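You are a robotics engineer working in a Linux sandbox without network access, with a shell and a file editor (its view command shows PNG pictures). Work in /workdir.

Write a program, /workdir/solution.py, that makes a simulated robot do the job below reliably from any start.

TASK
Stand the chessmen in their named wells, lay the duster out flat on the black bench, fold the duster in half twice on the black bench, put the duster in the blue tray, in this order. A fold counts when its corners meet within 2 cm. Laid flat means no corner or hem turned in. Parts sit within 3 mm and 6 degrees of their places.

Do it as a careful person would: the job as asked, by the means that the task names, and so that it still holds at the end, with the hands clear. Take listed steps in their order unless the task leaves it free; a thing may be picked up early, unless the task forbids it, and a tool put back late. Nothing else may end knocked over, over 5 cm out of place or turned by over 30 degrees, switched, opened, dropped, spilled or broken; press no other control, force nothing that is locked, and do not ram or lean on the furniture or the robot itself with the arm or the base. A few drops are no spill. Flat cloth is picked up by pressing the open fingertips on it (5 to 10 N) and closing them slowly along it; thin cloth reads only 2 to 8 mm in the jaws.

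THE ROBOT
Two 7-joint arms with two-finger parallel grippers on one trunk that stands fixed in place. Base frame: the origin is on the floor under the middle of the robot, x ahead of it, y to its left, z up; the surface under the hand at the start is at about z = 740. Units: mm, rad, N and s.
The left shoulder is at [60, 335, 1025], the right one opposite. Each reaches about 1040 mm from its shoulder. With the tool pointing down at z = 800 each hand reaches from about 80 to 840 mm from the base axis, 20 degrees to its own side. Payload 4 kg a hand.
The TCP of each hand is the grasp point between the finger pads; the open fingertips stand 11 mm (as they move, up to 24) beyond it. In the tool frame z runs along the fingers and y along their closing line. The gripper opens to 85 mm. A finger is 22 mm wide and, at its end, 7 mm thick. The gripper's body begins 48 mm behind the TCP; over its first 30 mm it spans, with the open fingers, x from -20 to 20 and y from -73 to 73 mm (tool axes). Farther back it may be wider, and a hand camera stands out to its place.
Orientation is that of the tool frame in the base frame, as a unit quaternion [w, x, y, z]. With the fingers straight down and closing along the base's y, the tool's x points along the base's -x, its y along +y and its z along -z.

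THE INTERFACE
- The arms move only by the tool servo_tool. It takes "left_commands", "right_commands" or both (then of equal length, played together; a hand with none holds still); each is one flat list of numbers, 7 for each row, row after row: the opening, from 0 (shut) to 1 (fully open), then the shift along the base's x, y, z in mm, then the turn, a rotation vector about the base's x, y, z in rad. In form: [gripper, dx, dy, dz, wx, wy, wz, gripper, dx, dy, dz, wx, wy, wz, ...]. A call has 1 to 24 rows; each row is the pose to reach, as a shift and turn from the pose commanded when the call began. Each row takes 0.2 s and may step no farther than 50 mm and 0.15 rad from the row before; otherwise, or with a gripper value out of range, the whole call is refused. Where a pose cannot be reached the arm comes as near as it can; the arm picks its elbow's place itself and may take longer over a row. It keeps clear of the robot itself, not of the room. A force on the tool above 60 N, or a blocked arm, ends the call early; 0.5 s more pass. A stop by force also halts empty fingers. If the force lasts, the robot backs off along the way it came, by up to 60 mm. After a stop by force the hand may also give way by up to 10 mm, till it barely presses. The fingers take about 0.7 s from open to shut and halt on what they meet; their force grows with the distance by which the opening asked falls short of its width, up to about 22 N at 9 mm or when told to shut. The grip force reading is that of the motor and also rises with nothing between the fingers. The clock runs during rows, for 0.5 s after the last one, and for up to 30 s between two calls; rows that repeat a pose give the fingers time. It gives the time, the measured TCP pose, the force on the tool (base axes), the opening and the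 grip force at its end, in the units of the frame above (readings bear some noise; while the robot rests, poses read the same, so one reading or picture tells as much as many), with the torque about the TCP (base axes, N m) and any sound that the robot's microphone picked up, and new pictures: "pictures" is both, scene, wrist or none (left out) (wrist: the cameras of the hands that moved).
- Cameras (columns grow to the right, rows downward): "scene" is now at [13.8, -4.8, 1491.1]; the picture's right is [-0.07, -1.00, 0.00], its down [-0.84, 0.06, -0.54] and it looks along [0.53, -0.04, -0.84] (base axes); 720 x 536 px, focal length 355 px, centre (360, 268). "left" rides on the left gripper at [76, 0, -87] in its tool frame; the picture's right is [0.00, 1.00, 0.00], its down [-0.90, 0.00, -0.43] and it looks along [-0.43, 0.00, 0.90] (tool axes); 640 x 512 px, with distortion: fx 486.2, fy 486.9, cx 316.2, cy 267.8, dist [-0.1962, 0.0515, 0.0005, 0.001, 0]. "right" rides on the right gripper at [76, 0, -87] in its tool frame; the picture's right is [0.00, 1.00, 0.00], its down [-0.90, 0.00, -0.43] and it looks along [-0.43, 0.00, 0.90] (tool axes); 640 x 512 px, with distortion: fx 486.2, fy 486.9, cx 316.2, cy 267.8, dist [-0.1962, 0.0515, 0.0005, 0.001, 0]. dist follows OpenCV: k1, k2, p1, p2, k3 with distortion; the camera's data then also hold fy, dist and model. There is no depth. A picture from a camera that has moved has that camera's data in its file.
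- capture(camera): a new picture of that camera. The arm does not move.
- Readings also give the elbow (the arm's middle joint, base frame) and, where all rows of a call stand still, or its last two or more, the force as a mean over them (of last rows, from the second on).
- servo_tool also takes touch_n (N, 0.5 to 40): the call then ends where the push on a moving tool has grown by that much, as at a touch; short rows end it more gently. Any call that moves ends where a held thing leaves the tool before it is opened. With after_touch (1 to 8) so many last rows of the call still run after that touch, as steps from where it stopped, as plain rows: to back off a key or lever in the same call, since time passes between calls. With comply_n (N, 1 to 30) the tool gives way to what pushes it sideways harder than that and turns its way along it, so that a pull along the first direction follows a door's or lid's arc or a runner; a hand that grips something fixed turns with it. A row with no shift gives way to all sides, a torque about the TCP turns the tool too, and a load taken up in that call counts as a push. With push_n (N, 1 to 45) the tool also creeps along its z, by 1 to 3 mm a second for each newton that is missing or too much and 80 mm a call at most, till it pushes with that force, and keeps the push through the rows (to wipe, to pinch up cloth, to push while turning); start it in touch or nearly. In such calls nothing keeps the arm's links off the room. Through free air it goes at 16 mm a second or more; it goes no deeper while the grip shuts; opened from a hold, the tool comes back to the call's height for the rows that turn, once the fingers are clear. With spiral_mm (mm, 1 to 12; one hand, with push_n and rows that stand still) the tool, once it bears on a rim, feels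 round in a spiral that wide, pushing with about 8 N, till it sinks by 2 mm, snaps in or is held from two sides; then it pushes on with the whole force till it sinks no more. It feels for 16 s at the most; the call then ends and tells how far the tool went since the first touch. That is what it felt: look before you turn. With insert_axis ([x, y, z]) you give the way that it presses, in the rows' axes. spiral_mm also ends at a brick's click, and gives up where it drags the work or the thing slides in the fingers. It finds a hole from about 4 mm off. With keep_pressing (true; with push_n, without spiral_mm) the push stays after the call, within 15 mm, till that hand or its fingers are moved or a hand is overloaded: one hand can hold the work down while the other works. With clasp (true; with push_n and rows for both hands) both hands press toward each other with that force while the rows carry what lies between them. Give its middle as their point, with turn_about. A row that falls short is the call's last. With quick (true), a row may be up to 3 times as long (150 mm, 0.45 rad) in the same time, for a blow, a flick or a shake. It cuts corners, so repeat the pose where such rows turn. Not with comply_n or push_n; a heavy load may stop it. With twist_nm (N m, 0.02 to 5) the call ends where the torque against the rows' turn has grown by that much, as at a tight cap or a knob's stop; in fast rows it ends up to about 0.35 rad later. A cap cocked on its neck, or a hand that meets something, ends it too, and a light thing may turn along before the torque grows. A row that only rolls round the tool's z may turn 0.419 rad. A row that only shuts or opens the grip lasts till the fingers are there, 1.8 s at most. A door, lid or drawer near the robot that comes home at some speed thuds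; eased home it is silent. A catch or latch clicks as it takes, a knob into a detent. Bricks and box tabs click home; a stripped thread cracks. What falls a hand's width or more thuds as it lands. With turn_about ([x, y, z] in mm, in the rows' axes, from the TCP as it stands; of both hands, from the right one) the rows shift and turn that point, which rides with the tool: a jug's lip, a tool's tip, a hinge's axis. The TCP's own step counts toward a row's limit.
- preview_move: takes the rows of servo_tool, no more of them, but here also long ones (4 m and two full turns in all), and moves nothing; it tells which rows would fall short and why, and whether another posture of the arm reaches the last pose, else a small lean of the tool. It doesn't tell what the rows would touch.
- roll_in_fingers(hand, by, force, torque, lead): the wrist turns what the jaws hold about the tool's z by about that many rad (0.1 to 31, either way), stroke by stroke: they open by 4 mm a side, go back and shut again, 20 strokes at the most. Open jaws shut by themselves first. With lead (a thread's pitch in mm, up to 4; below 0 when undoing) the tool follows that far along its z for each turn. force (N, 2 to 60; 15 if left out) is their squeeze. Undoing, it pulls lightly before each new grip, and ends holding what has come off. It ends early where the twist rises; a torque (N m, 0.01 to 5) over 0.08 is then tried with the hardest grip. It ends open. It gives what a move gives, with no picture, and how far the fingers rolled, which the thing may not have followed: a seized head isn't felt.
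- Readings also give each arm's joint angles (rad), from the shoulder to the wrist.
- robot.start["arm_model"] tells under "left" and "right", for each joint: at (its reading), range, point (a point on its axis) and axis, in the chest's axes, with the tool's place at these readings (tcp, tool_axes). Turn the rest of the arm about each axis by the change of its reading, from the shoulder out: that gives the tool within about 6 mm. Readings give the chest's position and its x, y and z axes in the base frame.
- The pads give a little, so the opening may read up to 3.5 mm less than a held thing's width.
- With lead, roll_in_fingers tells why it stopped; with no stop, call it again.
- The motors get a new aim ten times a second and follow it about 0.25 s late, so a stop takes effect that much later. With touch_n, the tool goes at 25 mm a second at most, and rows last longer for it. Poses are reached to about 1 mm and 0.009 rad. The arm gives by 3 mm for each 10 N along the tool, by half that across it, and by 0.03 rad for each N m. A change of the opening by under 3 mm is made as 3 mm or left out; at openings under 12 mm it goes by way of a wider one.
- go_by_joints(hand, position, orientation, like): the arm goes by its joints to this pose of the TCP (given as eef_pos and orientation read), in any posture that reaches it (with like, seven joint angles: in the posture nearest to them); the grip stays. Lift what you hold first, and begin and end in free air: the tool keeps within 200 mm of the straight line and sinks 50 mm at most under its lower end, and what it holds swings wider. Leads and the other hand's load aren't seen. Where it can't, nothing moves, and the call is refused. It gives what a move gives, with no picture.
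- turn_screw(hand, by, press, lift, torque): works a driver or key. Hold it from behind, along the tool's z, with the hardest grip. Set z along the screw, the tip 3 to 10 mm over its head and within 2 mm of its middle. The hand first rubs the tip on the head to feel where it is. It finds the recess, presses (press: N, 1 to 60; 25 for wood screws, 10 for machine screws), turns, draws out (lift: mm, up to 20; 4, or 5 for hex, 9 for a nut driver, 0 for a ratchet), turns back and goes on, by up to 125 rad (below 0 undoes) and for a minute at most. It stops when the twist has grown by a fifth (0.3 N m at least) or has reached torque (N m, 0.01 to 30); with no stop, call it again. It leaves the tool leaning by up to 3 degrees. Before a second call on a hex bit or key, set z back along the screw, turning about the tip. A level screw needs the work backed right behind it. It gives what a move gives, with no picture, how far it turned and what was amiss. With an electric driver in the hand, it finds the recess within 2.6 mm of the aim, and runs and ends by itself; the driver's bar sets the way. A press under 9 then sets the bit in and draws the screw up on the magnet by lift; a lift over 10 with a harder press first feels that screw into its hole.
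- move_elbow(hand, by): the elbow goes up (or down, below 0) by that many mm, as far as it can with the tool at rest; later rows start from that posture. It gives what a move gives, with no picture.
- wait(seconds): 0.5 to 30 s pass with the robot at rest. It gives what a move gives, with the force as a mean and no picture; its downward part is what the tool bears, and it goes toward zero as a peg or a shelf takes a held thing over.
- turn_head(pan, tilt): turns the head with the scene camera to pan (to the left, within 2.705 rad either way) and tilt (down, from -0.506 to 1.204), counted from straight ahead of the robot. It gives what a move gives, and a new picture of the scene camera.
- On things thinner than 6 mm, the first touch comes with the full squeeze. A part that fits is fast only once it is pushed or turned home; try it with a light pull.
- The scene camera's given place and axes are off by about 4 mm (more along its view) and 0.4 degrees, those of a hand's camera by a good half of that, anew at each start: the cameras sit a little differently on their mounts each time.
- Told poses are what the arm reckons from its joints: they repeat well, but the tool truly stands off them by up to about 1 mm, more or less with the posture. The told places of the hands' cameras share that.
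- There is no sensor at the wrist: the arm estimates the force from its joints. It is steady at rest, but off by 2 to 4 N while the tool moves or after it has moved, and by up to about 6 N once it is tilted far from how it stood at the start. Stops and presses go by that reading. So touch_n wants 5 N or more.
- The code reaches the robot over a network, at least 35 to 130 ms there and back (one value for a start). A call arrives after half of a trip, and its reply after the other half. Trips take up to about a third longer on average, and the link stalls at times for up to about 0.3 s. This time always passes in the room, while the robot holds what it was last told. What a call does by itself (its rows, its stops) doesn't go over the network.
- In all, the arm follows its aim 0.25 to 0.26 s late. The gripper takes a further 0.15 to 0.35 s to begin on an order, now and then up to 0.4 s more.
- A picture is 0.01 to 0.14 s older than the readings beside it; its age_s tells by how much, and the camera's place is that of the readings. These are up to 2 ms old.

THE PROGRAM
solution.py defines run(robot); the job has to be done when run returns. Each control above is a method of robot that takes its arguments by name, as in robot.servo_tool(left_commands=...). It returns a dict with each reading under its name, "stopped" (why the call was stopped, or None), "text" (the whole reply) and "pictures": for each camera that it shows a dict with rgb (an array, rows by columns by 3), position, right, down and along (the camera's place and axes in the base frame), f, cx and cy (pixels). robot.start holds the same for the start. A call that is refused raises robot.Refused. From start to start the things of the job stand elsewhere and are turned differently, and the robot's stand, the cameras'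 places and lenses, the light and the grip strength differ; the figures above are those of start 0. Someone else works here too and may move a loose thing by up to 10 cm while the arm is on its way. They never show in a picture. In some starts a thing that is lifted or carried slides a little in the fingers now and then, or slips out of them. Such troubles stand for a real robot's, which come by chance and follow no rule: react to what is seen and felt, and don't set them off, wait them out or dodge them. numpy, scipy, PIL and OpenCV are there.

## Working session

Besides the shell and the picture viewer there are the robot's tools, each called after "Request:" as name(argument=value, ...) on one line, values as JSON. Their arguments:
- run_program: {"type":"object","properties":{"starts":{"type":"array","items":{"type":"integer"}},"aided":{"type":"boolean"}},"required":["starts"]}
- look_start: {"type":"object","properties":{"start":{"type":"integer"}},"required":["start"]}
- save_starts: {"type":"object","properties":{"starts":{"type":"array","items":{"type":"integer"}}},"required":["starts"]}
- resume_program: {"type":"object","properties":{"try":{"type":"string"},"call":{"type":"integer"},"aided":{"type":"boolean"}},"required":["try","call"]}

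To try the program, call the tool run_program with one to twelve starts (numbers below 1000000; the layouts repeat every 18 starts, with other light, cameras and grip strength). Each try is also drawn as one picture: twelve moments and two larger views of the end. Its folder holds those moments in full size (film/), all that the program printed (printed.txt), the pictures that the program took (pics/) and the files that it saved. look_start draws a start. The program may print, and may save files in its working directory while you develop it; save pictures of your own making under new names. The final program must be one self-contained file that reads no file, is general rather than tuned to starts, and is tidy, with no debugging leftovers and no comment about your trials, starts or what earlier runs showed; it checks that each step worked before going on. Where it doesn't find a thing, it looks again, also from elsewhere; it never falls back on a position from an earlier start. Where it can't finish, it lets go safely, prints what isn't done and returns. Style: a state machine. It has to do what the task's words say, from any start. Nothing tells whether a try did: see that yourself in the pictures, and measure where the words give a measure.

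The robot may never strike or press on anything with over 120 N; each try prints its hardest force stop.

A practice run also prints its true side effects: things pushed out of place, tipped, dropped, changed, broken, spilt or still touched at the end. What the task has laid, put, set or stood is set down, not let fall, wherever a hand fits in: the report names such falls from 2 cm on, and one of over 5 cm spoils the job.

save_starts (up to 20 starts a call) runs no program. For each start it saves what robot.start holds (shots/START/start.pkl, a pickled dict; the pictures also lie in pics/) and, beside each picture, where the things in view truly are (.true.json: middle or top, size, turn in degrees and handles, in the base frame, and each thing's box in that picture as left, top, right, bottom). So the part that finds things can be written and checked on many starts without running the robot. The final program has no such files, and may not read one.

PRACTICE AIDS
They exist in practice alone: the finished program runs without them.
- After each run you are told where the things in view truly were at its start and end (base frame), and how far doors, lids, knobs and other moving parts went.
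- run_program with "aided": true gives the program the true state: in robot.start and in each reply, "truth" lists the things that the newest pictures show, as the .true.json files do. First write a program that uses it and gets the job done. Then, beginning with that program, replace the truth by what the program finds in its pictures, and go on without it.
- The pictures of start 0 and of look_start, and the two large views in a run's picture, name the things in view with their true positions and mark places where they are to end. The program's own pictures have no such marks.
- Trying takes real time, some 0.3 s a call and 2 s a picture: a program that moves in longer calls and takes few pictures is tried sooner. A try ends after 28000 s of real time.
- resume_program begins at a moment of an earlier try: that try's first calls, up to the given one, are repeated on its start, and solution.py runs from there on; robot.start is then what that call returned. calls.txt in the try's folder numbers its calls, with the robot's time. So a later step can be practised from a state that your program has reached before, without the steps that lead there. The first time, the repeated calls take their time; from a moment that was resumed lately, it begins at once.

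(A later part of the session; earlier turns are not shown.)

```bash
cd /workdir && wc -l src/*.py && ls dev runs | head -150
```

```text
    78 src/a_head.py
   207 src/b_arm.py
    63 src/c_view.py
   102 src/d_colour.py
   234 src/e_chess.py
   198 src/f_stand.py
   123 src/g_hand.py
   222 src/h_duster.py
   172 src/j_workplace.py
   448 src/k_chessjob.py
   822 src/m_clothjob.py
   106 src/z_job.py
  2775 total
dev:
__pycache__
bench_red.py
brief.py
build.sh
cl.py
crops.py
dbg.py
e.py
e_batch.py
e_chess.py
e_drop.py
e_flat.py
e_fold.py
e_full.py
ed.py
f1s.py
f1shift.py
flat.pkl
gaps.py
layouts.py
lib.py
lint.py
mont.py
moves.py
one.pkl
ridges.py
scans.py
seq.py
seq2.py
show.sh
slides.py
snaps.py
src_v1
src_v2
src_v3
src_v4
src_v5
src_v6
src_v7
src_v8
src_v9
t.py
t2.py
t3.py
t_arch.py
t_face.py
t_face2.py
t_flat.py
t_flat2.py
t_fold.py
t_off.py
t_one.py
t_pieces.py
t_pinch.py
t_plan.py
t_plan2.py
t_scan.py
t_stand.py
t_two.py
t_zero.py
tips.py
two.pkl
wr.py
x.py
x14.py
x4.py
x7.py
x8.py
x9.py
xf.py
xlib.py
zero.pkl
zoom.py

runs:
002_start13
003_start0
004_start0
005_start2
006_start2
007_start2
008_start10
008_start2
008_start7
008_start9
009_start2
010_start2
010_start7
011_start14
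011_start15
011_start2
011_start4
011_start6
011_start9
012_start7
013_start7
014_start7
015_start7
016_start7
017_start7
018_start7
019_start7
020_start14
020_start2
021_start7
022_start7
023_start7
024_start10
024_start14
024_start2
024_start4
024_start6
024_start9
025_start14
026_start14
027_start14
028_start14
029_start14
030_start14
031_start0
031_start10
031_start14
031_start15
031_start2
031_start4
031_start6
031_start9
032_start14
033_start0
033_start10
033_start14
033_start15
033_start2
033_start4
033_start6
033_start9
034_start0
034_start10
034_start14
034_start15
034_start2
034_start20
034_start22
034_start27
034_start28
034_start4
034_start6
034_start9
035_start0
```

```bash
cd /workdir && cat src/m_clothjob.py
```

```text
# ---------------------------------------------------------------- handling the duster

PRESS = 7.0
SCAN_HEIGHT, SCAN_RADIUS = 440.0, 95.0
CAMERA_TILT = 0.445
UPRIGHT = np.zeros(3)
LEANS = (0.5, 0.3, 0.1)
HANG = 123.0  # how far the folded duster hangs from the fingertips
ONTO_BENCH = ((220, 158, 0), (205, 132, 0.1), (120, 93, 0.4), (68, 58, 0.7), (28, 28, 0.9), (0, 9, 1),
              (-32, 14, 1), (-46, 50, 1))
INTO_TRAY = ((215, 170, 0), (205, 137, 0), (140, 126, 0.2), (85, 76, 0.5), (28, 35, 0.9), (0, 15, 1),
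             (-25, 26, 1), (-40, 59, 1))
TRAY_STANCES = ((0.9, 340), (2.4, 300), (3.9, 340), (5.4, 270))


class Hold:
    """Where and how a hand pinches the duster."""

    def __init__(self, arm, place, body, opening, pleat=None, step=0.0):
        self.arm, self.place, self.opening = arm, np.array(place, float), opening
        self.body = body          # the way from the fingers into the cloth
        self.pleat = body if pleat is None else pleat
        self.yaw = bearing(self.pleat)
        self.turn = 0.0           # how far the hand turns before it lets go
        self.step = step          # how much higher the inner finger stands, where the outer one is on the bench

    def pose(self, rise=0.0):
        """The hand over the hold; far out it leans, in the way that keeps both fingertips level."""
        for lean in (0, 0.1, -0.1, 0.2, -0.2, 0.3, -0.3):
            frame = turn(at_height(-left_of(self.body) * self.step / self.opening, 0)) @ tool_frame(self.yaw, lean)
            position = at_height(self.place, BENCH_Z + 11 * abs(lean) + self.step)
            position -= fingertip_reach(self.opening) * frame[:, 2]
            if np.linalg.norm(position + 110 * UP - WRIST_TO_TCP * frame[:, 2] - self.arm.shoulder) < 712:
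                break
        return position + rise * UP, frame

    def stance(self, rise, lean, ahead=0.0):
        """The hand with its shut fingertips over the hold, or ahead of it, and swung toward the cloth's body."""
        frame = turn(at_height(-lean * left_of(self.body), 0)) @ tool_frame(self.yaw)
        return at_height(self.place + ahead * self.body, BENCH_Z + rise) - fingertip_reach(0) * frame[:, 2], frame

    def giving_way(self, middle):
        """The shift during the pinch that keeps the inner finger as far from `middle` as it was."""
        if self.step:
            return self.body * self.opening / 2
        toward = unit(middle - self.place)
        room = max(np.linalg.norm(middle - self.place) - 62, 0)
        return toward * min(abs(toward @ left_of(self.pleat)) * self.opening / 2, room)

    def spreading(self, frame, forward, outward):
        """Steps (opening, shift) in which the jaws open and move on, so that the cloth stays taut."""
        ways = np.array([forward, outward])
        shares = np.abs(ways @ frame[:2, 1])
        steps = [(opening, shares * opening / 2) for opening in np.linspace(14, self.opening, 4)]
        steps += [(self.opening, shares * self.opening / 2 + further) for further in ((7, 2), (14, 4), (21, 6))]
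        return [(opening, at_height(gone @ ways, 0)) for opening, gone in steps]


def fingertip_pose(arm, tip, frame):
    """The shut hand's pose with its fingertips at `tip`, leaning from `frame` only as far as reach demands."""
    axis = np.cross(-UP, at_height(unit(tip[:2] - arm.shoulder[:2]), 0))
    for swing in itertools.chain([0], *((a, -a) for a in np.radians(np.arange(2, 62, 2)))):
        leaning = turn(swing * axis) @ frame
        position = tip - fingertip_reach(0) * leaning[:, 2] + 11 * abs(leaning[2, 0]) * UP
        if 280 < np.linalg.norm(position - WRIST_TO_TCP * leaning[:, 2] - arm.shoulder) < 695:
            break
    return position, leaning


class Carry:
    """One hold, or two (left, right) that are moved like the ends of a bar.

    A station is the bar's middle, the fingertips' height over the bench, the share of the
    bar's swing and of the hands' turns that is done, and the hands' lean.
    """

    def __init__(self, holds, swing=0.0):
        self.holds, self.swing = holds, swing
        self.arms = [hold.arm for hold in holds]
        self.width = np.linalg.norm(holds[0].place - holds[-1].place)

    @property
    def middle(self):
        return (self.holds[0].place + self.holds[-1].place) / 2

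    def bar(self, share=1.0):
        return heading(bearing(self.holds[0].place - self.holds[-1].place) + share * self.swing)

    def end(self, hold):
        return 0 if len(self.holds) == 1 else 1 if hold is self.holds[0] else -1

    def poses(self, hold, stations):
        half = self.end(hold) * self.width / 2
        return [fingertip_pose(hold.arm, at_height(middle + half * self.bar(share), BENCH_Z + rise),
                               turn(lean) @ tool_frame(hold.yaw + share * hold.turn))
                for middle, rise, share, lean in stations]

    def ways(self, stations):
        return {hold.arm: self.poses(hold, stations) for hold in self.holds}

    def follow_hands(self):
        """Takes the holds' places, and the width between them, from where the fingertips are."""
        for hold in self.holds:
            hold.place = hold.arm.fingertips[:2]
        self.width = np.linalg.norm(self.holds[0].place - self.holds[-1].place)

    def rising(self, goal, rise):
        """Stations that lift what is held and bring it over a place."""
        return [(self.middle + gone * (goal - self.middle), 30 + climbed * (rise - 30), gone, UPRIGHT)
                for climbed, gone in ((0.5, 0), (0.8, 0.15), (0.95, 0.4), (1, 0.7), (1, 1))]


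def middle_of(places):
    return (places.min(0) + places.max(0)) / 2


def find_front_edge(view):
    """The x of the bench's front edge: its lit top begins behind its shaded face."""
    plan = Plan((170, -240), (450, 240), 2.0)
    shade = np.log(np.median(plan.of(view, view.rgb[..., 2]), 1) + 5)
    return plan.points[ndimage.gaussian_filter1d(shade, 1.5, order=1).argmax(), 0, 0] + 8


class Handling(Workplace):
    """Ways to look at the duster, to pinch it, to carry it and to let it go."""

    def __init__(self, robot):
        super().__init__(robot)
        self.lane = self.shape = None

    def measure_tray(self, stances):
        """Looks at the tray with the right hand's camera; returns the views that agree on it."""
        arm, views = self.right, []
        for view, _ in self.overviews((480, -250)):
            tray = search_tray(view)
            if tray:
                break
        else:
            raise Setback('the tray is not to be seen')
        self.tray, arm.grip = tray, FULL_OPENING
        for roll, distance in stances:
            yaws = bearing(tray.centre - arm.shoulder[:2]) + roll + np.array([0, 0.3, -0.3, 0.6, -0.6])
            poses = self.look_poses(arm, tray.place((0, 0)), distance, 0.2, yaws, lean=-0.2)
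            if poses:
                self.travel(arm, *poses[0][1:])
                view = self.body.look('right')
                seen = PlateView(Tray, view, fingers_in(view, arm))
                found = seen.fit(search_tray(view) or tray, (14, 7, 4, 2, 1.5), free_height=3)
                flog('tray view',found.pose,found.support,len(seen.which)) #DBG
                if found.support > 0.6:
                    if np.linalg.norm(found.centre - tray.centre) > 20:
                        views = []
                    self.tray = tray = found
                    views.append(seen)
        return views

    def calibrate_on_tray(self):
        """Measures the tray from all round, and with it the right hand camera's mounting."""
        views = self.measure_tray(TRAY_STANCES)
        if len(views) < 3:
            raise Setback('the tray could not be measured')
        self.body.mount_errors['right'], self.tray, _ = calibrate_camera(views, self.tray)
        flog('tray',self.body.mount_errors['right'][:3],np.degrees(self.body.mount_errors['right'][3:])*10,self.tray.pose,'front',self.front) #DBG

    def choose_lane(self):
        """Finds a clear place for the flat duster, with a run-up behind it."""
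        front = self.front
        square = Plan((-SIDE / 2, -SIDE / 2), (SIDE / 2 + 1, SIDE / 2 + 1), SIDE / 10).points.reshape(-1, 2)
        run_up = Plan((SIDE / 2, -SIDE / 2), (330, SIDE / 2 + 1), SIDE / 10).points.reshape(-1, 2)
        best = (np.inf, None)
        for pose in itertools.product(front + np.arange(176, 275, 14), np.arange(-250, 100, 7),
                                      np.radians([-15, -8, 0, 8])):
            lane = Plate(*pose)
            lying, swept = lane.place(square, BENCH_Z), lane.place(run_up, BENCH_Z)
            gaps = [self.tray.distance(lying).min() * 1.5, self.stand.distance(lying).min(),
                    self.stand.distance(swept).min() + 15, (lying[:, 0].min() - front) * 1.5,
                    *(np.linalg.norm(lying[:, :2] - place, axis=1).min() - 30 for place in self.loose_places())]
            if self.leaflet:
                gaps.append(np.linalg.norm(lying[:, None] - self.leaflet.points[:36], axis=2).min() - 40)
            cost = np.sum(np.exp(-np.array(gaps) / 25)) + (abs(pose[1] + 40) + 4 * abs(pose[0] - 470)) / 2000 + abs(pose[2]) / 3
            if cost < best[0]:
                best = (cost, lane)
        self.lane = lane = best[1]
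        lane.front, lane.back = (front - lane.centre[0]) - abs(np.tan(lane.yaw)) * SIDE / 2, 330.0
        if self.leaflet:
            local = lane.local(self.leaflet.points)
            lane.back = min([lane.back, *local[np.abs(local[:, 1]) < SIDE / 2 + 15, 0] - 20])
        flog('lane',lane.pose,np.degrees(lane.yaw),lane.front,lane.back,best[0]) #DBG

    def spot_duster(self):
        """Rough places on the duster, by the head camera."""
        for view, _ in self.overviews((480, -40)):
            for pixels in blobs(yellow_mask(view), 150):
                places = view.on_plane(pixels, BENCH_Z + 10)[:, :2]
                if BENCH_PLAN.holds(places.mean(0)):
                    return places
        raise Setback('the duster is not to be seen')

    def stand_by(self, arm):
        """The pose where a hand waits, clear of the duster and of the other hand's view."""
        position = np.array([450.0, -70.0 + 450.0 * arm.side, 1000.0])
        return position, tool_frame(bearing(arm.shoulder - position), -0.2)

    def scan(self, centre):
        """Looks down on the duster from four places with a hand camera."""
        options = []
        for arm, yaw in itertools.product(self.body.arms, np.arange(24) * np.pi / 12):
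            poses = []
            for corner in range(4):
                aside = at_height(SCAN_RADIUS * heading(yaw + np.pi / 4 + corner * np.pi / 2), 0)
                frame = turn(np.cross(UP, aside) / SCAN_HEIGHT) @ tool_frame(yaw + 0.12 * (corner - 1.5), -CAMERA_TILT)
                eye = at_height(centre + 38 * heading(yaw), BENCH_Z + SCAN_HEIGHT) + aside
                poses.append((eye - frame @ CAMERA_IN_TOOL, frame))
            cost = max(arm.strain(*pose) for pose in poses) + 0.05 * self.effort(arm, *poses[0])
            cost += 0.15 * abs(np.cos(2 * yaw))
            options.append((cost + 10 * (arm.name not in self.body.mount_errors), arm, poses))
        cost, arm, poses = min(options, key=lambda option: option[0])
        other = self.body.other(arm)
        flog('scan by',arm.name,cost) #DBG
        arm.grip = FULL_OPENING
        away = other.path([self.stand_by(other)])
        self.body.play({arm: arm.path([(None, None)] * min(len(away) - 1, 3) + poses[:1]), other: away})
        other.straighten()
        stereo = self.look_from(arm, poses)
        self.shape = Shape(stereo, centre)
        arm.straighten()
        dump(self, centre) #DBG
        if self.lane and any(np.sum(blue_mask(view) & ~grow(silhouette(view, [self.tray.solid]), 10)) > 1200
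                             for view in stereo.views):
            flog('TRAY MOVED?') #DBG
            self.measure_tray(TRAY_STANCES[1:2])
            self.choose_lane()
        return self.shape

    def look_from(self, arm, poses):
        views, hidden = [], []
        for pose in poses:
            if np.linalg.norm(pose[0] - arm.position) > 5:
                arm.move(pose)
            views.append(self.body.look(arm.name))
            hidden.append(fingers_in(views[-1], arm))
        self.last_views=views,hidden #DBG
        return Stereo(views, hidden)

    def examine_at(self, centre):
        """Scans the duster where it should be, and looks for it afresh if it is not there."""
        try:
            if np.linalg.norm(self.scan(centre).centre - centre) > 70:
                self.scan(self.shape.centre)
        except Setback:
            self.scan(middle_of(self.spot_duster()))
        return self.shape

    def hand_risk(self, arm, poses, obstacles):
        """How hard it is for an arm to pass through these poses; infinite if it cannot."""
        rolls = [arm.posture(*pose)[2] for pose in poses]
        strain = max(arm.strain(*pose) for pose in poses)
        if strain > 1.05 or np.abs(np.diff(rolls)).max() > 2:
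            return np.inf
        gap = min(hand_clearance(*pose, 26, obstacles) for pose in poses)
        return np.inf if gap < 6 else 1.5 * strain ** 2 + 3 / gap

    def arrange(self, carry, stations, turns):
        """Gives each hand its best yaw and turn (cost, angle) for the stations; tells the cost."""
        obstacles, choices = self.obstacles(), []
        for hold, options in zip(carry.holds, turns):
            choices.append([])
            for hold.yaw in bearing(hold.pleat) + np.array([0, np.pi]):
                if hold.place[0] < self.front + 32 or hand_clearance(*hold.pose(), hold.opening, obstacles) < 7:
                    continue
                for cost, hold.turn in options:
                    poses = [hold.pose(), hold.pose(110), *carry.poses(hold, stations)]
                    cost += self.hand_risk(hold.arm, poses, obstacles)
                    if cost < np.inf:
                        choices[-1].append((cost, hold.yaw, hold.turn, poses))
                        break
        best = (np.inf, ())
        for choice in itertools.product(*choices):
            cost = sum(option[0] for option in choice)
            if len(choice) > 1 and cost < best[0]:
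                gap = min(self.body.gap_between(dict(zip(carry.arms, pair)))
                          for pair in zip(choice[0][3], choice[1][3]))
                cost += np.inf if gap < 110 else max(150 - gap, 0) / 30
            best = min(best, (cost, choice), key=lambda option: option[0])
        for hold, (_, yaw, angle, _) in zip(carry.holds, best[1]):
            hold.yaw, hold.turn = yaw, angle
        return best[0]

    def glide(self, ways, step=30.0):
        """Moves the hands in step through their waypoints (position, frame)."""
        paths = {arm: [(arm.grip, arm.position, arm.frame)] for arm in ways}
        for goals in zip(*ways.values()):
            legs = [(path, goal - path[-1][1], rotvec_of(frame @ path[-1][2].T))
< truncated lines 296-579 >
...e) > 0.3 else trail) - across * hold.arm.side * tips[hold.arm]
                     for hold, side in zip(holds, sides)]
            angles = [carry.swing if hems[0] is not None else wrap(bearing(goal) - hold.yaw)
                      for goal, hold in zip(goals, holds)]
        else:
            angles = [wrap(bearing(forward * trail) - holds[0].yaw)]
        turns = [[(2 * abs(angle) * (1 - share), angle * share) for share in (1, 0.75, 0.5, 0.25)] for angle in angles]
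        by_corners = len(spots) > 1 and all(spot.is_tip and spot.doubt < 6 for spot in spots)
        length = 255 if by_corners else 310 if len(spots) > 1 else 350
        rising = carry.rising(self.lane.place((120 if trail > 0 else -100, 0), BENCH_Z)[:2], length + 70)
        laying = self.laying(trail, length)
        return self.arrange(carry, rising + laying, turns) + 0.8 * (trail > 0), carry, rising, laying

    def best_spread(self):
        tips, best = self.shape.tips()[:7], (np.inf,)
        corners = [tip for tip in tips if tip.doubt < 4]
        options = [(14 + min(tip.doubt, 3.5 + 0.3 * tip.doubt) + 15 * max(self.shape.area / SIDE ** 2 - 0.45, 0) - 1.5 * trail,
                    [tip], [arm], trail) for tip in tips[:4] for arm in self.body.arms for trail in (-1, 1)]
        for a, b in itertools.permutations(tips + self.shape.hems(), 2):
            cost = self.pair_cost(a, b, corners)
            options += [(cost, [a, b], arms, None) for arms in (self.body.arms, self.body.arms[::-1])
                        if cost < np.inf and arms[0].side * unit(a.place - b.place) @ self.lane.axes[:, 1] > -0.45]
        options = [(cost + self.whim(), *option) for cost, *option in options]
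        for count, (cost, *option) in enumerate(sorted(options, key=lambda option: option[0])):
            if cost + 1 >= best[0]:
                break
            if count > 60 and len(option[0]) > 1 and not all(spot.is_tip for spot in option[0]) and count % 5:
                continue
            extra, *plan = self.plan_spread(*option)
            if cost + extra < best[0]:
                best = (cost + extra, *plan)
                self.note=''.join('c' if p.is_tip else 'h' for p in option[0])+('-' if plan[2][0][0][0]<plan[2][-1][0][0] else '+'); self.note=self.note.upper() if self.shape.joined(option[0][0],option[0][-1]) else self.note; said=(cost,extra,self.note,*[(p.place.round().tolist(),round(p.doubt,1)) for p in option[0]]) #DBG
        if best[0] < np.inf: flog(' spread',*said) #DBG
        return best[1:]

    def spread(self):
        """Hangs the duster by the best spots that show, and drags it out over the lane."""
        self.stalls = self.stalls + 1 if self.shape.area > 0.97 * SIDE ** 2 else 0
        plan, self.last_area = self.best_spread(), self.shape.area
        if not plan:
            return self.move_duster
        carry, rising, laying = plan
        self.pick_up(carry)
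        self.glide(carry.ways(rising), 40)
        self.check_grip(carry)
        if len(carry.holds) > 1:
            self.stretch(carry, 300)
            self.glide(carry.ways(rising[-1:]))
        self.shake(carry)
        forward = unit(laying[-1][0] - laying[0][0])
        laying = self.fit_in(carry, laying, forward)
        self.glide(carry.ways(laying), 28)
        self.unpinch(carry, forward)
        return self.laid(laying[-1][0] - 110 * forward)

    def crowding(self, middle, travel, half):
        """High if a cloth of these half sizes, lying here, would be near the stand, the tray or the edge."""
        points = Plate(*middle, bearing(travel)).place(edge_model(np.array(half), 0)[0], BENCH_Z)
        gaps = [self.tray.distance(points).min(), self.stand.distance(points).min(), points[:, 0].min() - self.front]
        return 8 * np.sum(np.exp(-np.array(gaps) / 14))

    def plan_hanging(self, holds, end, travel, lean, profile):
        """Cost, carry and stations for hanging the duster by a crease and laying it down behind the hands.

        The profile tells how far before their end and how high the fingertips pass, and with what share of the
        lean. Its last two stations come after the fingers have opened.
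        """
        carry, axis = Carry([copy.copy(hold) for hold in holds]), at_height(lean * left_of(travel), 0)
        carry.swing = wrap(bearing(left_of(travel)) - bearing(holds[0].pleat), np.pi)
        stations = [(end - back * travel, rise, 1, share * axis) for back, rise, share in profile]
        laying, leaving = stations[:-2], stations[-2:]
        start, top, _, first_lean = laying[0]
        rising = [(carry.middle, 70, 0, UPRIGHT), (carry.middle, top, 0, UPRIGHT)]
        rising += [(carry.middle + gone * (start - carry.middle), top, gone, gone * first_lean) for gone in (0.25, 0.5, 0.75, 1)]
        cost = self.arrange(carry, rising + laying + leaving, [[(0, carry.swing)]] * 2)
        if cost < np.inf:
            twist = max(abs(frame[2, 0]) for hold in carry.holds for _, frame in carry.poses(hold, laying))
            cost += 0.5 * abs(carry.swing) + 2 * (0.5 - lean) + 14 * max(twist - 0.2, 0)
        return cost, carry, rising, laying, leaving

    def best_hanging(self, options):
        """The way of travel and the plan that cost least; an option is a cost and plan_hanging's arguments."""
        best = (np.inf,)
        for extra, *option in sorted(options, key=lambda option: option[0]):
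            if extra + 0.5 < best[0]:
                cost, *plan = self.plan_hanging(*option)
                cost += extra + self.whim()
                if cost < best[0]:
                    best = (cost, option[2], *plan)
                    said=(cost,extra,len(option[0]),option[1],round(np.degrees(bearing(option[2]))),option[3],round(np.degrees(plan[0].swing))) #DBG
        if best[0] == np.inf:
            raise Setback('the hands cannot take the duster where it lies')
        flog(' hang',*said) #DBG
        return best[1:]

    def hang_and_lay(self, carry, rising, laying, leaving, opening):
        """Lifts the held crease, lays the duster down behind it, and slips the fingers off forward."""
        self.glide(carry.ways(rising), 25)
        SNAP(self,'hang') #DBG
        self.check_grip(carry)
        self.glide(carry.ways(laying), 20)
        SNAP(self,'laid') #DBG
        for arm in carry.arms:
            arm.grip = opening
        self.body.servo({arm: [[opening / FULL_OPENING, 0, 0, 0, 0, 0, 0]] * 2 for arm in carry.arms})
        self.glide(carry.ways(leaving), 14)
        with contextlib.suppress(Setback):
            self.glide(carry.ways([(leaving[-1][0], 170, 1, UPRIGHT)]), 40)

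    def fold_places(self, ways, shifts, leans, half):
        """Cost, hands' end, way of travel and lean for laying the folded duster, of these half sizes, near the lane."""
        for (extra, angle), shift, lean in itertools.product(ways, shifts, leans):
            travel = heading(np.radians(angle))
            goal = self.lane.centre + shift[0] * travel + shift[1] * left_of(travel)
            extra += self.crowding(goal, travel, half) + self.crowding(goal - 90 * travel, travel, half) / 2
            yield extra + np.linalg.norm(goal - (490, -20)) / 150, goal + (HANG - SIDE / 4) * travel, travel, lean

    def side_middles(self):
        corners = self.shape.corners()
        return (corners + np.roll(corners, -1, 0)) / 2

    def first_fold(self):
        """Pinches the middles of two opposite hems, lifts them, and lays the two halves down together."""
        middles, options = self.side_middles(), []
        ways = [(0, -90), (0, 90), (0.5, -105), (0.5, 75), (0.5, -75), (0.5, 105)]
        shifts, places = list(itertools.product((0, 28, 55), (0, 35, -35))), []
        for extra, end, travel, lean in self.fold_places(ways, shifts, LEANS, (SIDE / 4, SIDE / 2)):
            room = self.arch_holds(end + 23 * travel, end - HANG * travel)[1]
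            places.append((extra + max(35 - room, 0) ** 2 / 100, end, travel, lean))
        for ends in zip(middles, np.roll(middles, 2, 0)):
            if unit(ends[0] - ends[1])[1] > -0.3:
                holds = [Hold(arm, end + 17 * unit(other - end), unit(other - end), 44)
                         for arm, end, other in zip(self.body.arms, ends, ends[::-1])]
                options += [(extra, holds, *place, ONTO_BENCH) for extra, *place in places]
        travel, carry, rising, laying, leaving = self.best_hanging(options)
        self.pick_up(carry)
        self.hang_and_lay(carry, rising, laying, leaving, 16)
        self.creases = [travel]
        return self.laid(laying[-1][0] - 50 * travel)

    def arch_holds(self, crease, hems):
        """The lifting and the catching hold, by the middles of the crease and of the open hems, and the room they have."""
        along, obstacles = unit(hems - crease), self.obstacles()
        arm = self.left if along[1] < 0 else self.right
        lifting, catching = Hold(arm, crease + 8 * along, along, 54), Hold(self.body.other(arm), hems - 21 * along, -along, 60)
        poses = lifting.stance(0, 0), lifting.stance(56, 0.3), catching.stance(9, 0.3)
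        return [lifting, catching], min(hand_clearance(*pose, 60, obstacles) for pose in poses)

    def over_front_edge(self):
        """Cost, hands' end, way of travel, lean and profile for drawing the twice folded duster in over the
        bench's front edge, which strokes the hanging corners back. The crease is left standing up a little,
        for the fingers to scoop it up later."""
        ways, shifts = [(0, 0), (0.7, -12), (0.7, 12)], list(itertools.product((0, -50), (0, 50, 100)))
        for extra, end, travel, lean in self.fold_places(ways, shifts, (0.2, 0), (SIDE / 4, SIDE / 4)):
            edge = (end[0] - self.front + 75 * abs(travel[1])) / travel[0]
            yield extra, end, travel, lean, [(edge + 35, HANG + 50, 0.6), (edge + 35, 75, 0.6), (edge - 30, 48, 0.7),
                                             (28, 30, 0.9), (0, 11, 1), (-20, 22, 1), (-36, 55, 1)]

    def second_fold(self):
        """Takes the folded duster by the middles of its crease and of its open hems, and lays the halves together."""
        middles = self.side_middles()
        k = np.argmax(middles @ self.creases[0])
        holds, room = self.arch_holds(middles[k], middles[k - 2])
        if room < 7:
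            raise Setback('the hands have no room for the second fold')
        order = holds[0].arm.side
        travel, carry, rising, laying, leaving = self.best_hanging(
            [(extra, holds[::order], *way) for extra, *way in self.over_front_edge()])
        self.take_both_layers(carry, *carry.holds[::order])
        self.hang_and_lay(carry, rising[1:], laying, leaving, 24)
        self.creases = [heading(bearing(self.creases[0]) + carry.swing), travel]
        return self.laid(laying[-1][0] - 50 * travel)

    def arch_depth(self, hold):
        """How much farther back the hems appear between a hand's open fingers than beside them."""
        view, grid = self.body.look(hold.arm.name), Plan((-50, -70), (60, 71), 2.5)
        yellow = view.sample(yellow_mask(view), Plate(*hold.place, bearing(hold.body)).place(grid.points, BENCH_Z))
        hem = grid.cell * np.sum(np.cumsum(yellow, 0) < 0.5, 0)
        return hem[20:-20].max() - (hem[:13].min() + hem[-13:].min()) / 2

    def take_both_layers(self, carry, lifting, catching):
        """A pinch at the open hems would take the upper layer only. So one hand pinches the crease and lifts,
        till both layers rise in an arch between the other hand's open fingers, which then shut on it."""
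        self.hover([lifting, catching], [lifting.pose(110), catching.stance(110, 0.3)])
        self.take_up([lifting], lifts=(3, 6))
        for rise, ahead in ((54, 7), (66, 12), (78, 18)):
            self.glide({catching.arm: [catching.stance(9, 0.3)]}, 20)
            self.glide({lifting.arm: [lifting.stance(rise, 0.3, ahead)]}, 6)
            self.glide({catching.arm: [catching.stance(18, 0.3)]}, 6)
            SNAP(self,'arch',catching.arm) #DBG
            depth = self.arch_depth(catching)
            flog('  arch',rise,depth) #DBG
            if depth > 18:
                break
        catching.arm.set_grip(14, 4)
        catching.arm.set_grip(0)
        SNAP(self,'caught',catching.arm) #DBG
        if catching.arm.opening < 2.5 or depth < 12:
            raise Setback('the arch could not be gripped')
        self.glide({hold.arm: [hold.stance(90, 0, 6)] for hold in carry.holds}, 12)
        self.stretch(carry, carry.width + 4)
        carry.width -= 2

    def scoop_holds(self):
        """For each hand a hold on the second crease, a little toward the open hems, and how far to the left
        of the crease's middle it is."""
        corners = self.shape.corners()
        sides = np.roll(corners, -1, 0) - corners
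        k = np.argmin([left_of(unit(side)) @ self.creases[1] for side in sides])
        along = unit(sides[k])
        inward, offset = left_of(along), -22 * np.sign(along @ self.creases[0])
        place = corners[k] + sides[k] / 2 + 7 * inward + offset * along
        return [Hold(arm, place, inward, 34, along, step=2.5) for arm in self.body.arms], offset

    def scoop_and_lay(self, options):
        """Scoops up the second crease, lets the layers hang even, and lays them down in the best of these ways."""
        travel, carry, rising, laying, leaving = self.best_hanging(options)
        hold = carry.holds[0]
        self.hover([hold], [hold.pose(110)])
        self.pinch([hold], hold.place, lifts=(4, 8))
        SNAP(self,'scooped',hold.arm) #DBG
        if hold.arm.opening < 2.3:
            hold.arm.set_grip(24)
            raise Setback('the fingers did not get all the layers')
        carry.follow_hands()
        self.hang_and_lay(carry, rising, laying, leaving, 24)
        self.creases, self.scoops = [heading(bearing(side) + carry.swing) for side in self.creases], self.scoops + 1
        return self.laid(laying[-1][0] - 55 * travel)

    def square_up(self):
        """Lays the folded duster on the bench once more, which brings its corners closer together."""
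        holds, offset = self.scoop_holds()
        return self.scoop_and_lay([(extra + (hold.arm is self.left), [hold], end + offset * left_of(travel), travel, *way)
                                   for extra, end, travel, *way in self.over_front_edge() for hold in holds])

    def put_in_tray(self):
        """Draws the folded duster in over the tray's rim."""
        (holds, offset), options = self.scoop_holds(), []
        square = self.tray.yaw + np.pi / 2 * round((bearing(-holds[0].body) - self.tray.yaw) / (np.pi / 2))
        for hold, slant, lean in itertools.product(holds, (0, -0.12), LEANS):
            travel = heading(square + slant)
            options.append((2 * (hold.arm is self.left) + 4 * abs(slant), [hold],
                            self.tray.centre + 55 * travel + offset * left_of(travel), travel, lean, INTO_TRAY))
        return self.scoop_and_lay(options)
```

```bash
cd /workdir && sed -n 290,440p src/m_clothjob.py
```

```text
    def glide(self, ways, step=30.0):
        """Moves the hands in step through their waypoints (position, frame)."""
        paths = {arm: [(arm.grip, arm.position, arm.frame)] for arm in ways}
        for goals in zip(*ways.values()):
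            legs = [(path, goal - path[-1][1], rotvec_of(frame @ path[-1][2].T))
                    for path, (goal, frame) in zip(paths.values(), goals)]
            count = int(np.ceil(max(max(np.linalg.norm(shift) / step, np.linalg.norm(rotvec) / 0.13, 1)
                                    for _, shift, rotvec in legs)))
            for path, shift, rotvec in legs:
                grip, position, frame = path[-1]
                path += [(grip, position + t * shift, turn(t * rotvec) @ frame)
                         for t in np.arange(1, count + 1) / count]
        self.body.play({arm: path[1:] for arm, path in paths.items()}, tolerance=14)

    def press(self, holds, force=PRESS):
        self.body.servo({h.arm: [[h.arm.grip / FULL_OPENING, 0, 0, 0, 0, 0, 0]] * 8 for h in holds},
                        push_n=force)

    def hover(self, holds, poses):
        """Brings the open hands to poses over their holds, and makes sure that the duster is still there."""
        for arm in self.body.arms:
            if all(hold.arm is not arm for hold in holds):
                self.travel(arm, *self.stand_by(arm))
        present = {arm: (arm.position, arm.frame) for arm in self.body.arms}
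        for hold, pose in sorted(zip(holds, poses), key=lambda pair: -self.body.gap_between({**present, pair[0].arm: pair[1]})):
            hold.arm.grip = hold.opening
            self.travel(hold.arm, *pose)
            if len(holds) > 1:
                hold.arm.raise_elbow()
        view = self.body.look(hold.arm.name)
        if self.shape.has_moved(view, fingers_in(view, hold.arm) | arms_in(view, [self.body.other(hold.arm)])):
            raise Setback('the duster is not where it was')

    def pinch(self, holds, middle, lifts):
        """Presses the open fingertips on the cloth and closes them along it.

        Meanwhile each hand gives way toward `middle`, so that two do not pull at each other.
        """
        for hold in holds:
            hold.arm.grip = hold.opening
        self.glide({h.arm: [h.pose(35)] for h in holds})
        self.glide({h.arm: [h.pose(6)] for h in holds}, 10)
        self.press(holds)
        rows = {}
        for hold in holds:
            openings, way = [*np.linspace(hold.opening, 15, 5)[1:], 0, 0, 0], hold.giving_way(middle)
            rows[hold.arm] = [[o / FULL_OPENING, *way * (1 - o / hold.opening), 0, 0, 0, 0] for o in openings]
            hold.arm.grip = 0.0
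        self.body.servo(rows, push_n=PRESS)
        self.body.servo({h.arm: [[0, 0, 0, rise, 0, 0, 0] for rise in lifts] for h in holds})
        for h in holds: flog('  pinched',h.arm.name,h.place,h.opening,h.arm.opening) #DBG

    def take_up(self, holds, lifts=(6, 14, 22, 30)):
        """Pinches at all the holds, deeper in the cloth where it fails."""
        missing, middle = holds, np.mean([hold.place for hold in holds], 0)
        for _ in range(3):
            self.pinch(missing, middle, lifts)
            missing = [hold for hold in holds if hold.arm.opening < 1.55]
            if not missing:
                return
            for hold in missing:
                hold.place, hold.opening = hold.place + 6 * hold.body, hold.opening + 7
                hold.arm.set_grip(hold.opening)
        raise Setback('the duster could not be pinched')

    def pick_up(self, carry):
        self.hover(carry.holds, [hold.pose(110) for hold in carry.holds])
        self.take_up(carry.holds)
        carry.follow_hands()

    def check_grip(self, carry):
        if min(arm.opening for arm in carry.arms) < 0.9:
            raise Setback('the duster slipped from the fingers')

    def tension(self):
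        bar = unit(self.left.position - self.right.position)
        return (self.right.reading('contact_force') - self.left.reading('contact_force')) @ bar / 2

    def stretch(self, carry, widest):
        """Draws the hands apart, step by step, until the cloth between them is just taut."""
        for _ in range(30):
            apart = self.left.position - self.right.position
            carry.width, tension = np.linalg.norm(apart), self.tension()
            if tension > 3.2 or carry.width > widest:
                break
            self.body.servo({arm: [[0, *3 * arm.side * unit(apart), 0, 0, 0]] for arm in carry.arms})
            self.check_grip(carry)
        flog('  stretched',carry.width,tension,self.left.opening,self.right.opening) #DBG
        carry.width -= max(tension - 2.5, 0)

    def shake(self, carry):
        swing = at_height(45 * left_of(carry.bar()), 0)
        rows = [[0, *(k * swing), 0, 0, 0] for k in (1, 1, -1, -1, 1, 1, -1, -1, 0, 0, 0, 0, 0)]
        self.body.servo({arm: rows for arm in carry.arms}, quick=True)

    def unpinch(self, carry, forward):
        """Presses the fingertips down and opens them, which spreads the pleat again."""
        self.press(carry.holds, 5.0)
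        rows = {}
        for hold in carry.holds:
            steps = hold.spreading(hold.arm.frame, forward, carry.end(hold) * carry.bar())
            rows[hold.arm] = [[opening / FULL_OPENING, *shift, 0, 0, 0] for opening, shift in steps]
            hold.arm.grip = hold.opening
        self.body.servo(rows, push_n=5.0)
        self.body.servo({arm: [[arm.grip / FULL_OPENING, 0, 0, rise, 0, 0, 0]
                               for rise in (10, 25, 60, 100, 140)] for arm in carry.arms})

    def fit_in(self, carry, laying, forward):
        """Shifts the stations aside or back, and narrows the hands if need be, till they have room to let go."""
        obstacles = self.obstacles()

        def room(hold, stations):
            poses = carry.poses(hold, stations)
            position, frame = poses[-1]
            passing = [(0, a + t * (b - a)) for (a, _), (b, _) in zip(poses, poses[1:]) for t in (0.2, 0.4, 0.6, 0.8, 1)]
            passing += [(opening, position + shift)
                        for opening, shift in hold.spreading(frame, forward, carry.end(hold) * carry.bar())]
            return min(hand_clearance(place, frame, opening, obstacles) for opening, place in passing)

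        width = carry.width
        changes = itertools.product((0, 10, 20, 35, 50, 80) if width > 220 else [0], (0, 15, 30, 50), range(-35, 36, 7))
        for narrower, short, aside in sorted(changes, key=lambda change: np.abs(change) @ (5, 1, 1)):
            carry.width, shift = width - narrower, aside * self.lane.axes[:, 1]
            stations = [(middle + shift, *rest) for middle, *rest in laying[:-3]]
            stations += [(middle + shift - short * forward, *rest) for middle, *rest in laying[-3:]]
            if all(room(hold, stations[-4:]) > 7 for hold in carry.holds):
                flog('  fit in',f'{aside}/{short}',carry.width) #DBG
                return stations
        raise Setback('there is no room to lay the duster down')

    def clear_place(self, coming_from):
        """A free place on the bench for the duster in a heap, with a free way to it."""
        places = Plan((self.front + 150, -300), (640, 160), 15.0).points.reshape(-1, 2)
        gaps = [plate.distance(places) for plate in (self.stand, self.tray) if plate]
        for man in self.loose_places():
            gaps.append(np.linalg.norm(places - man, axis=1) - 30)
            gaps.append(np.min([np.linalg.norm(coming_from + t * (places - coming_from) - man, axis=1)
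                                for t in (0.25, 0.5, 0.75)], 0) + 60)
        costs = np.sum(np.exp(-np.array(gaps) / 50), 0) + np.linalg.norm(places - (480, -60), axis=1) / 2500
        return places[costs.argmin()]

    def put_down(self):
        """Lowers the duster onto a free place, if a hand holds it, and opens that hand."""
        holding = [arm for arm in self.body.arms if arm.grip == 0 and arm.opening > 0.9]
        for arm in self.body.arms:
            if arm not in holding and arm.grip == 0:
                arm.set_grip(30)
        if not holding:
            return
        if len(holding) == 1:
```

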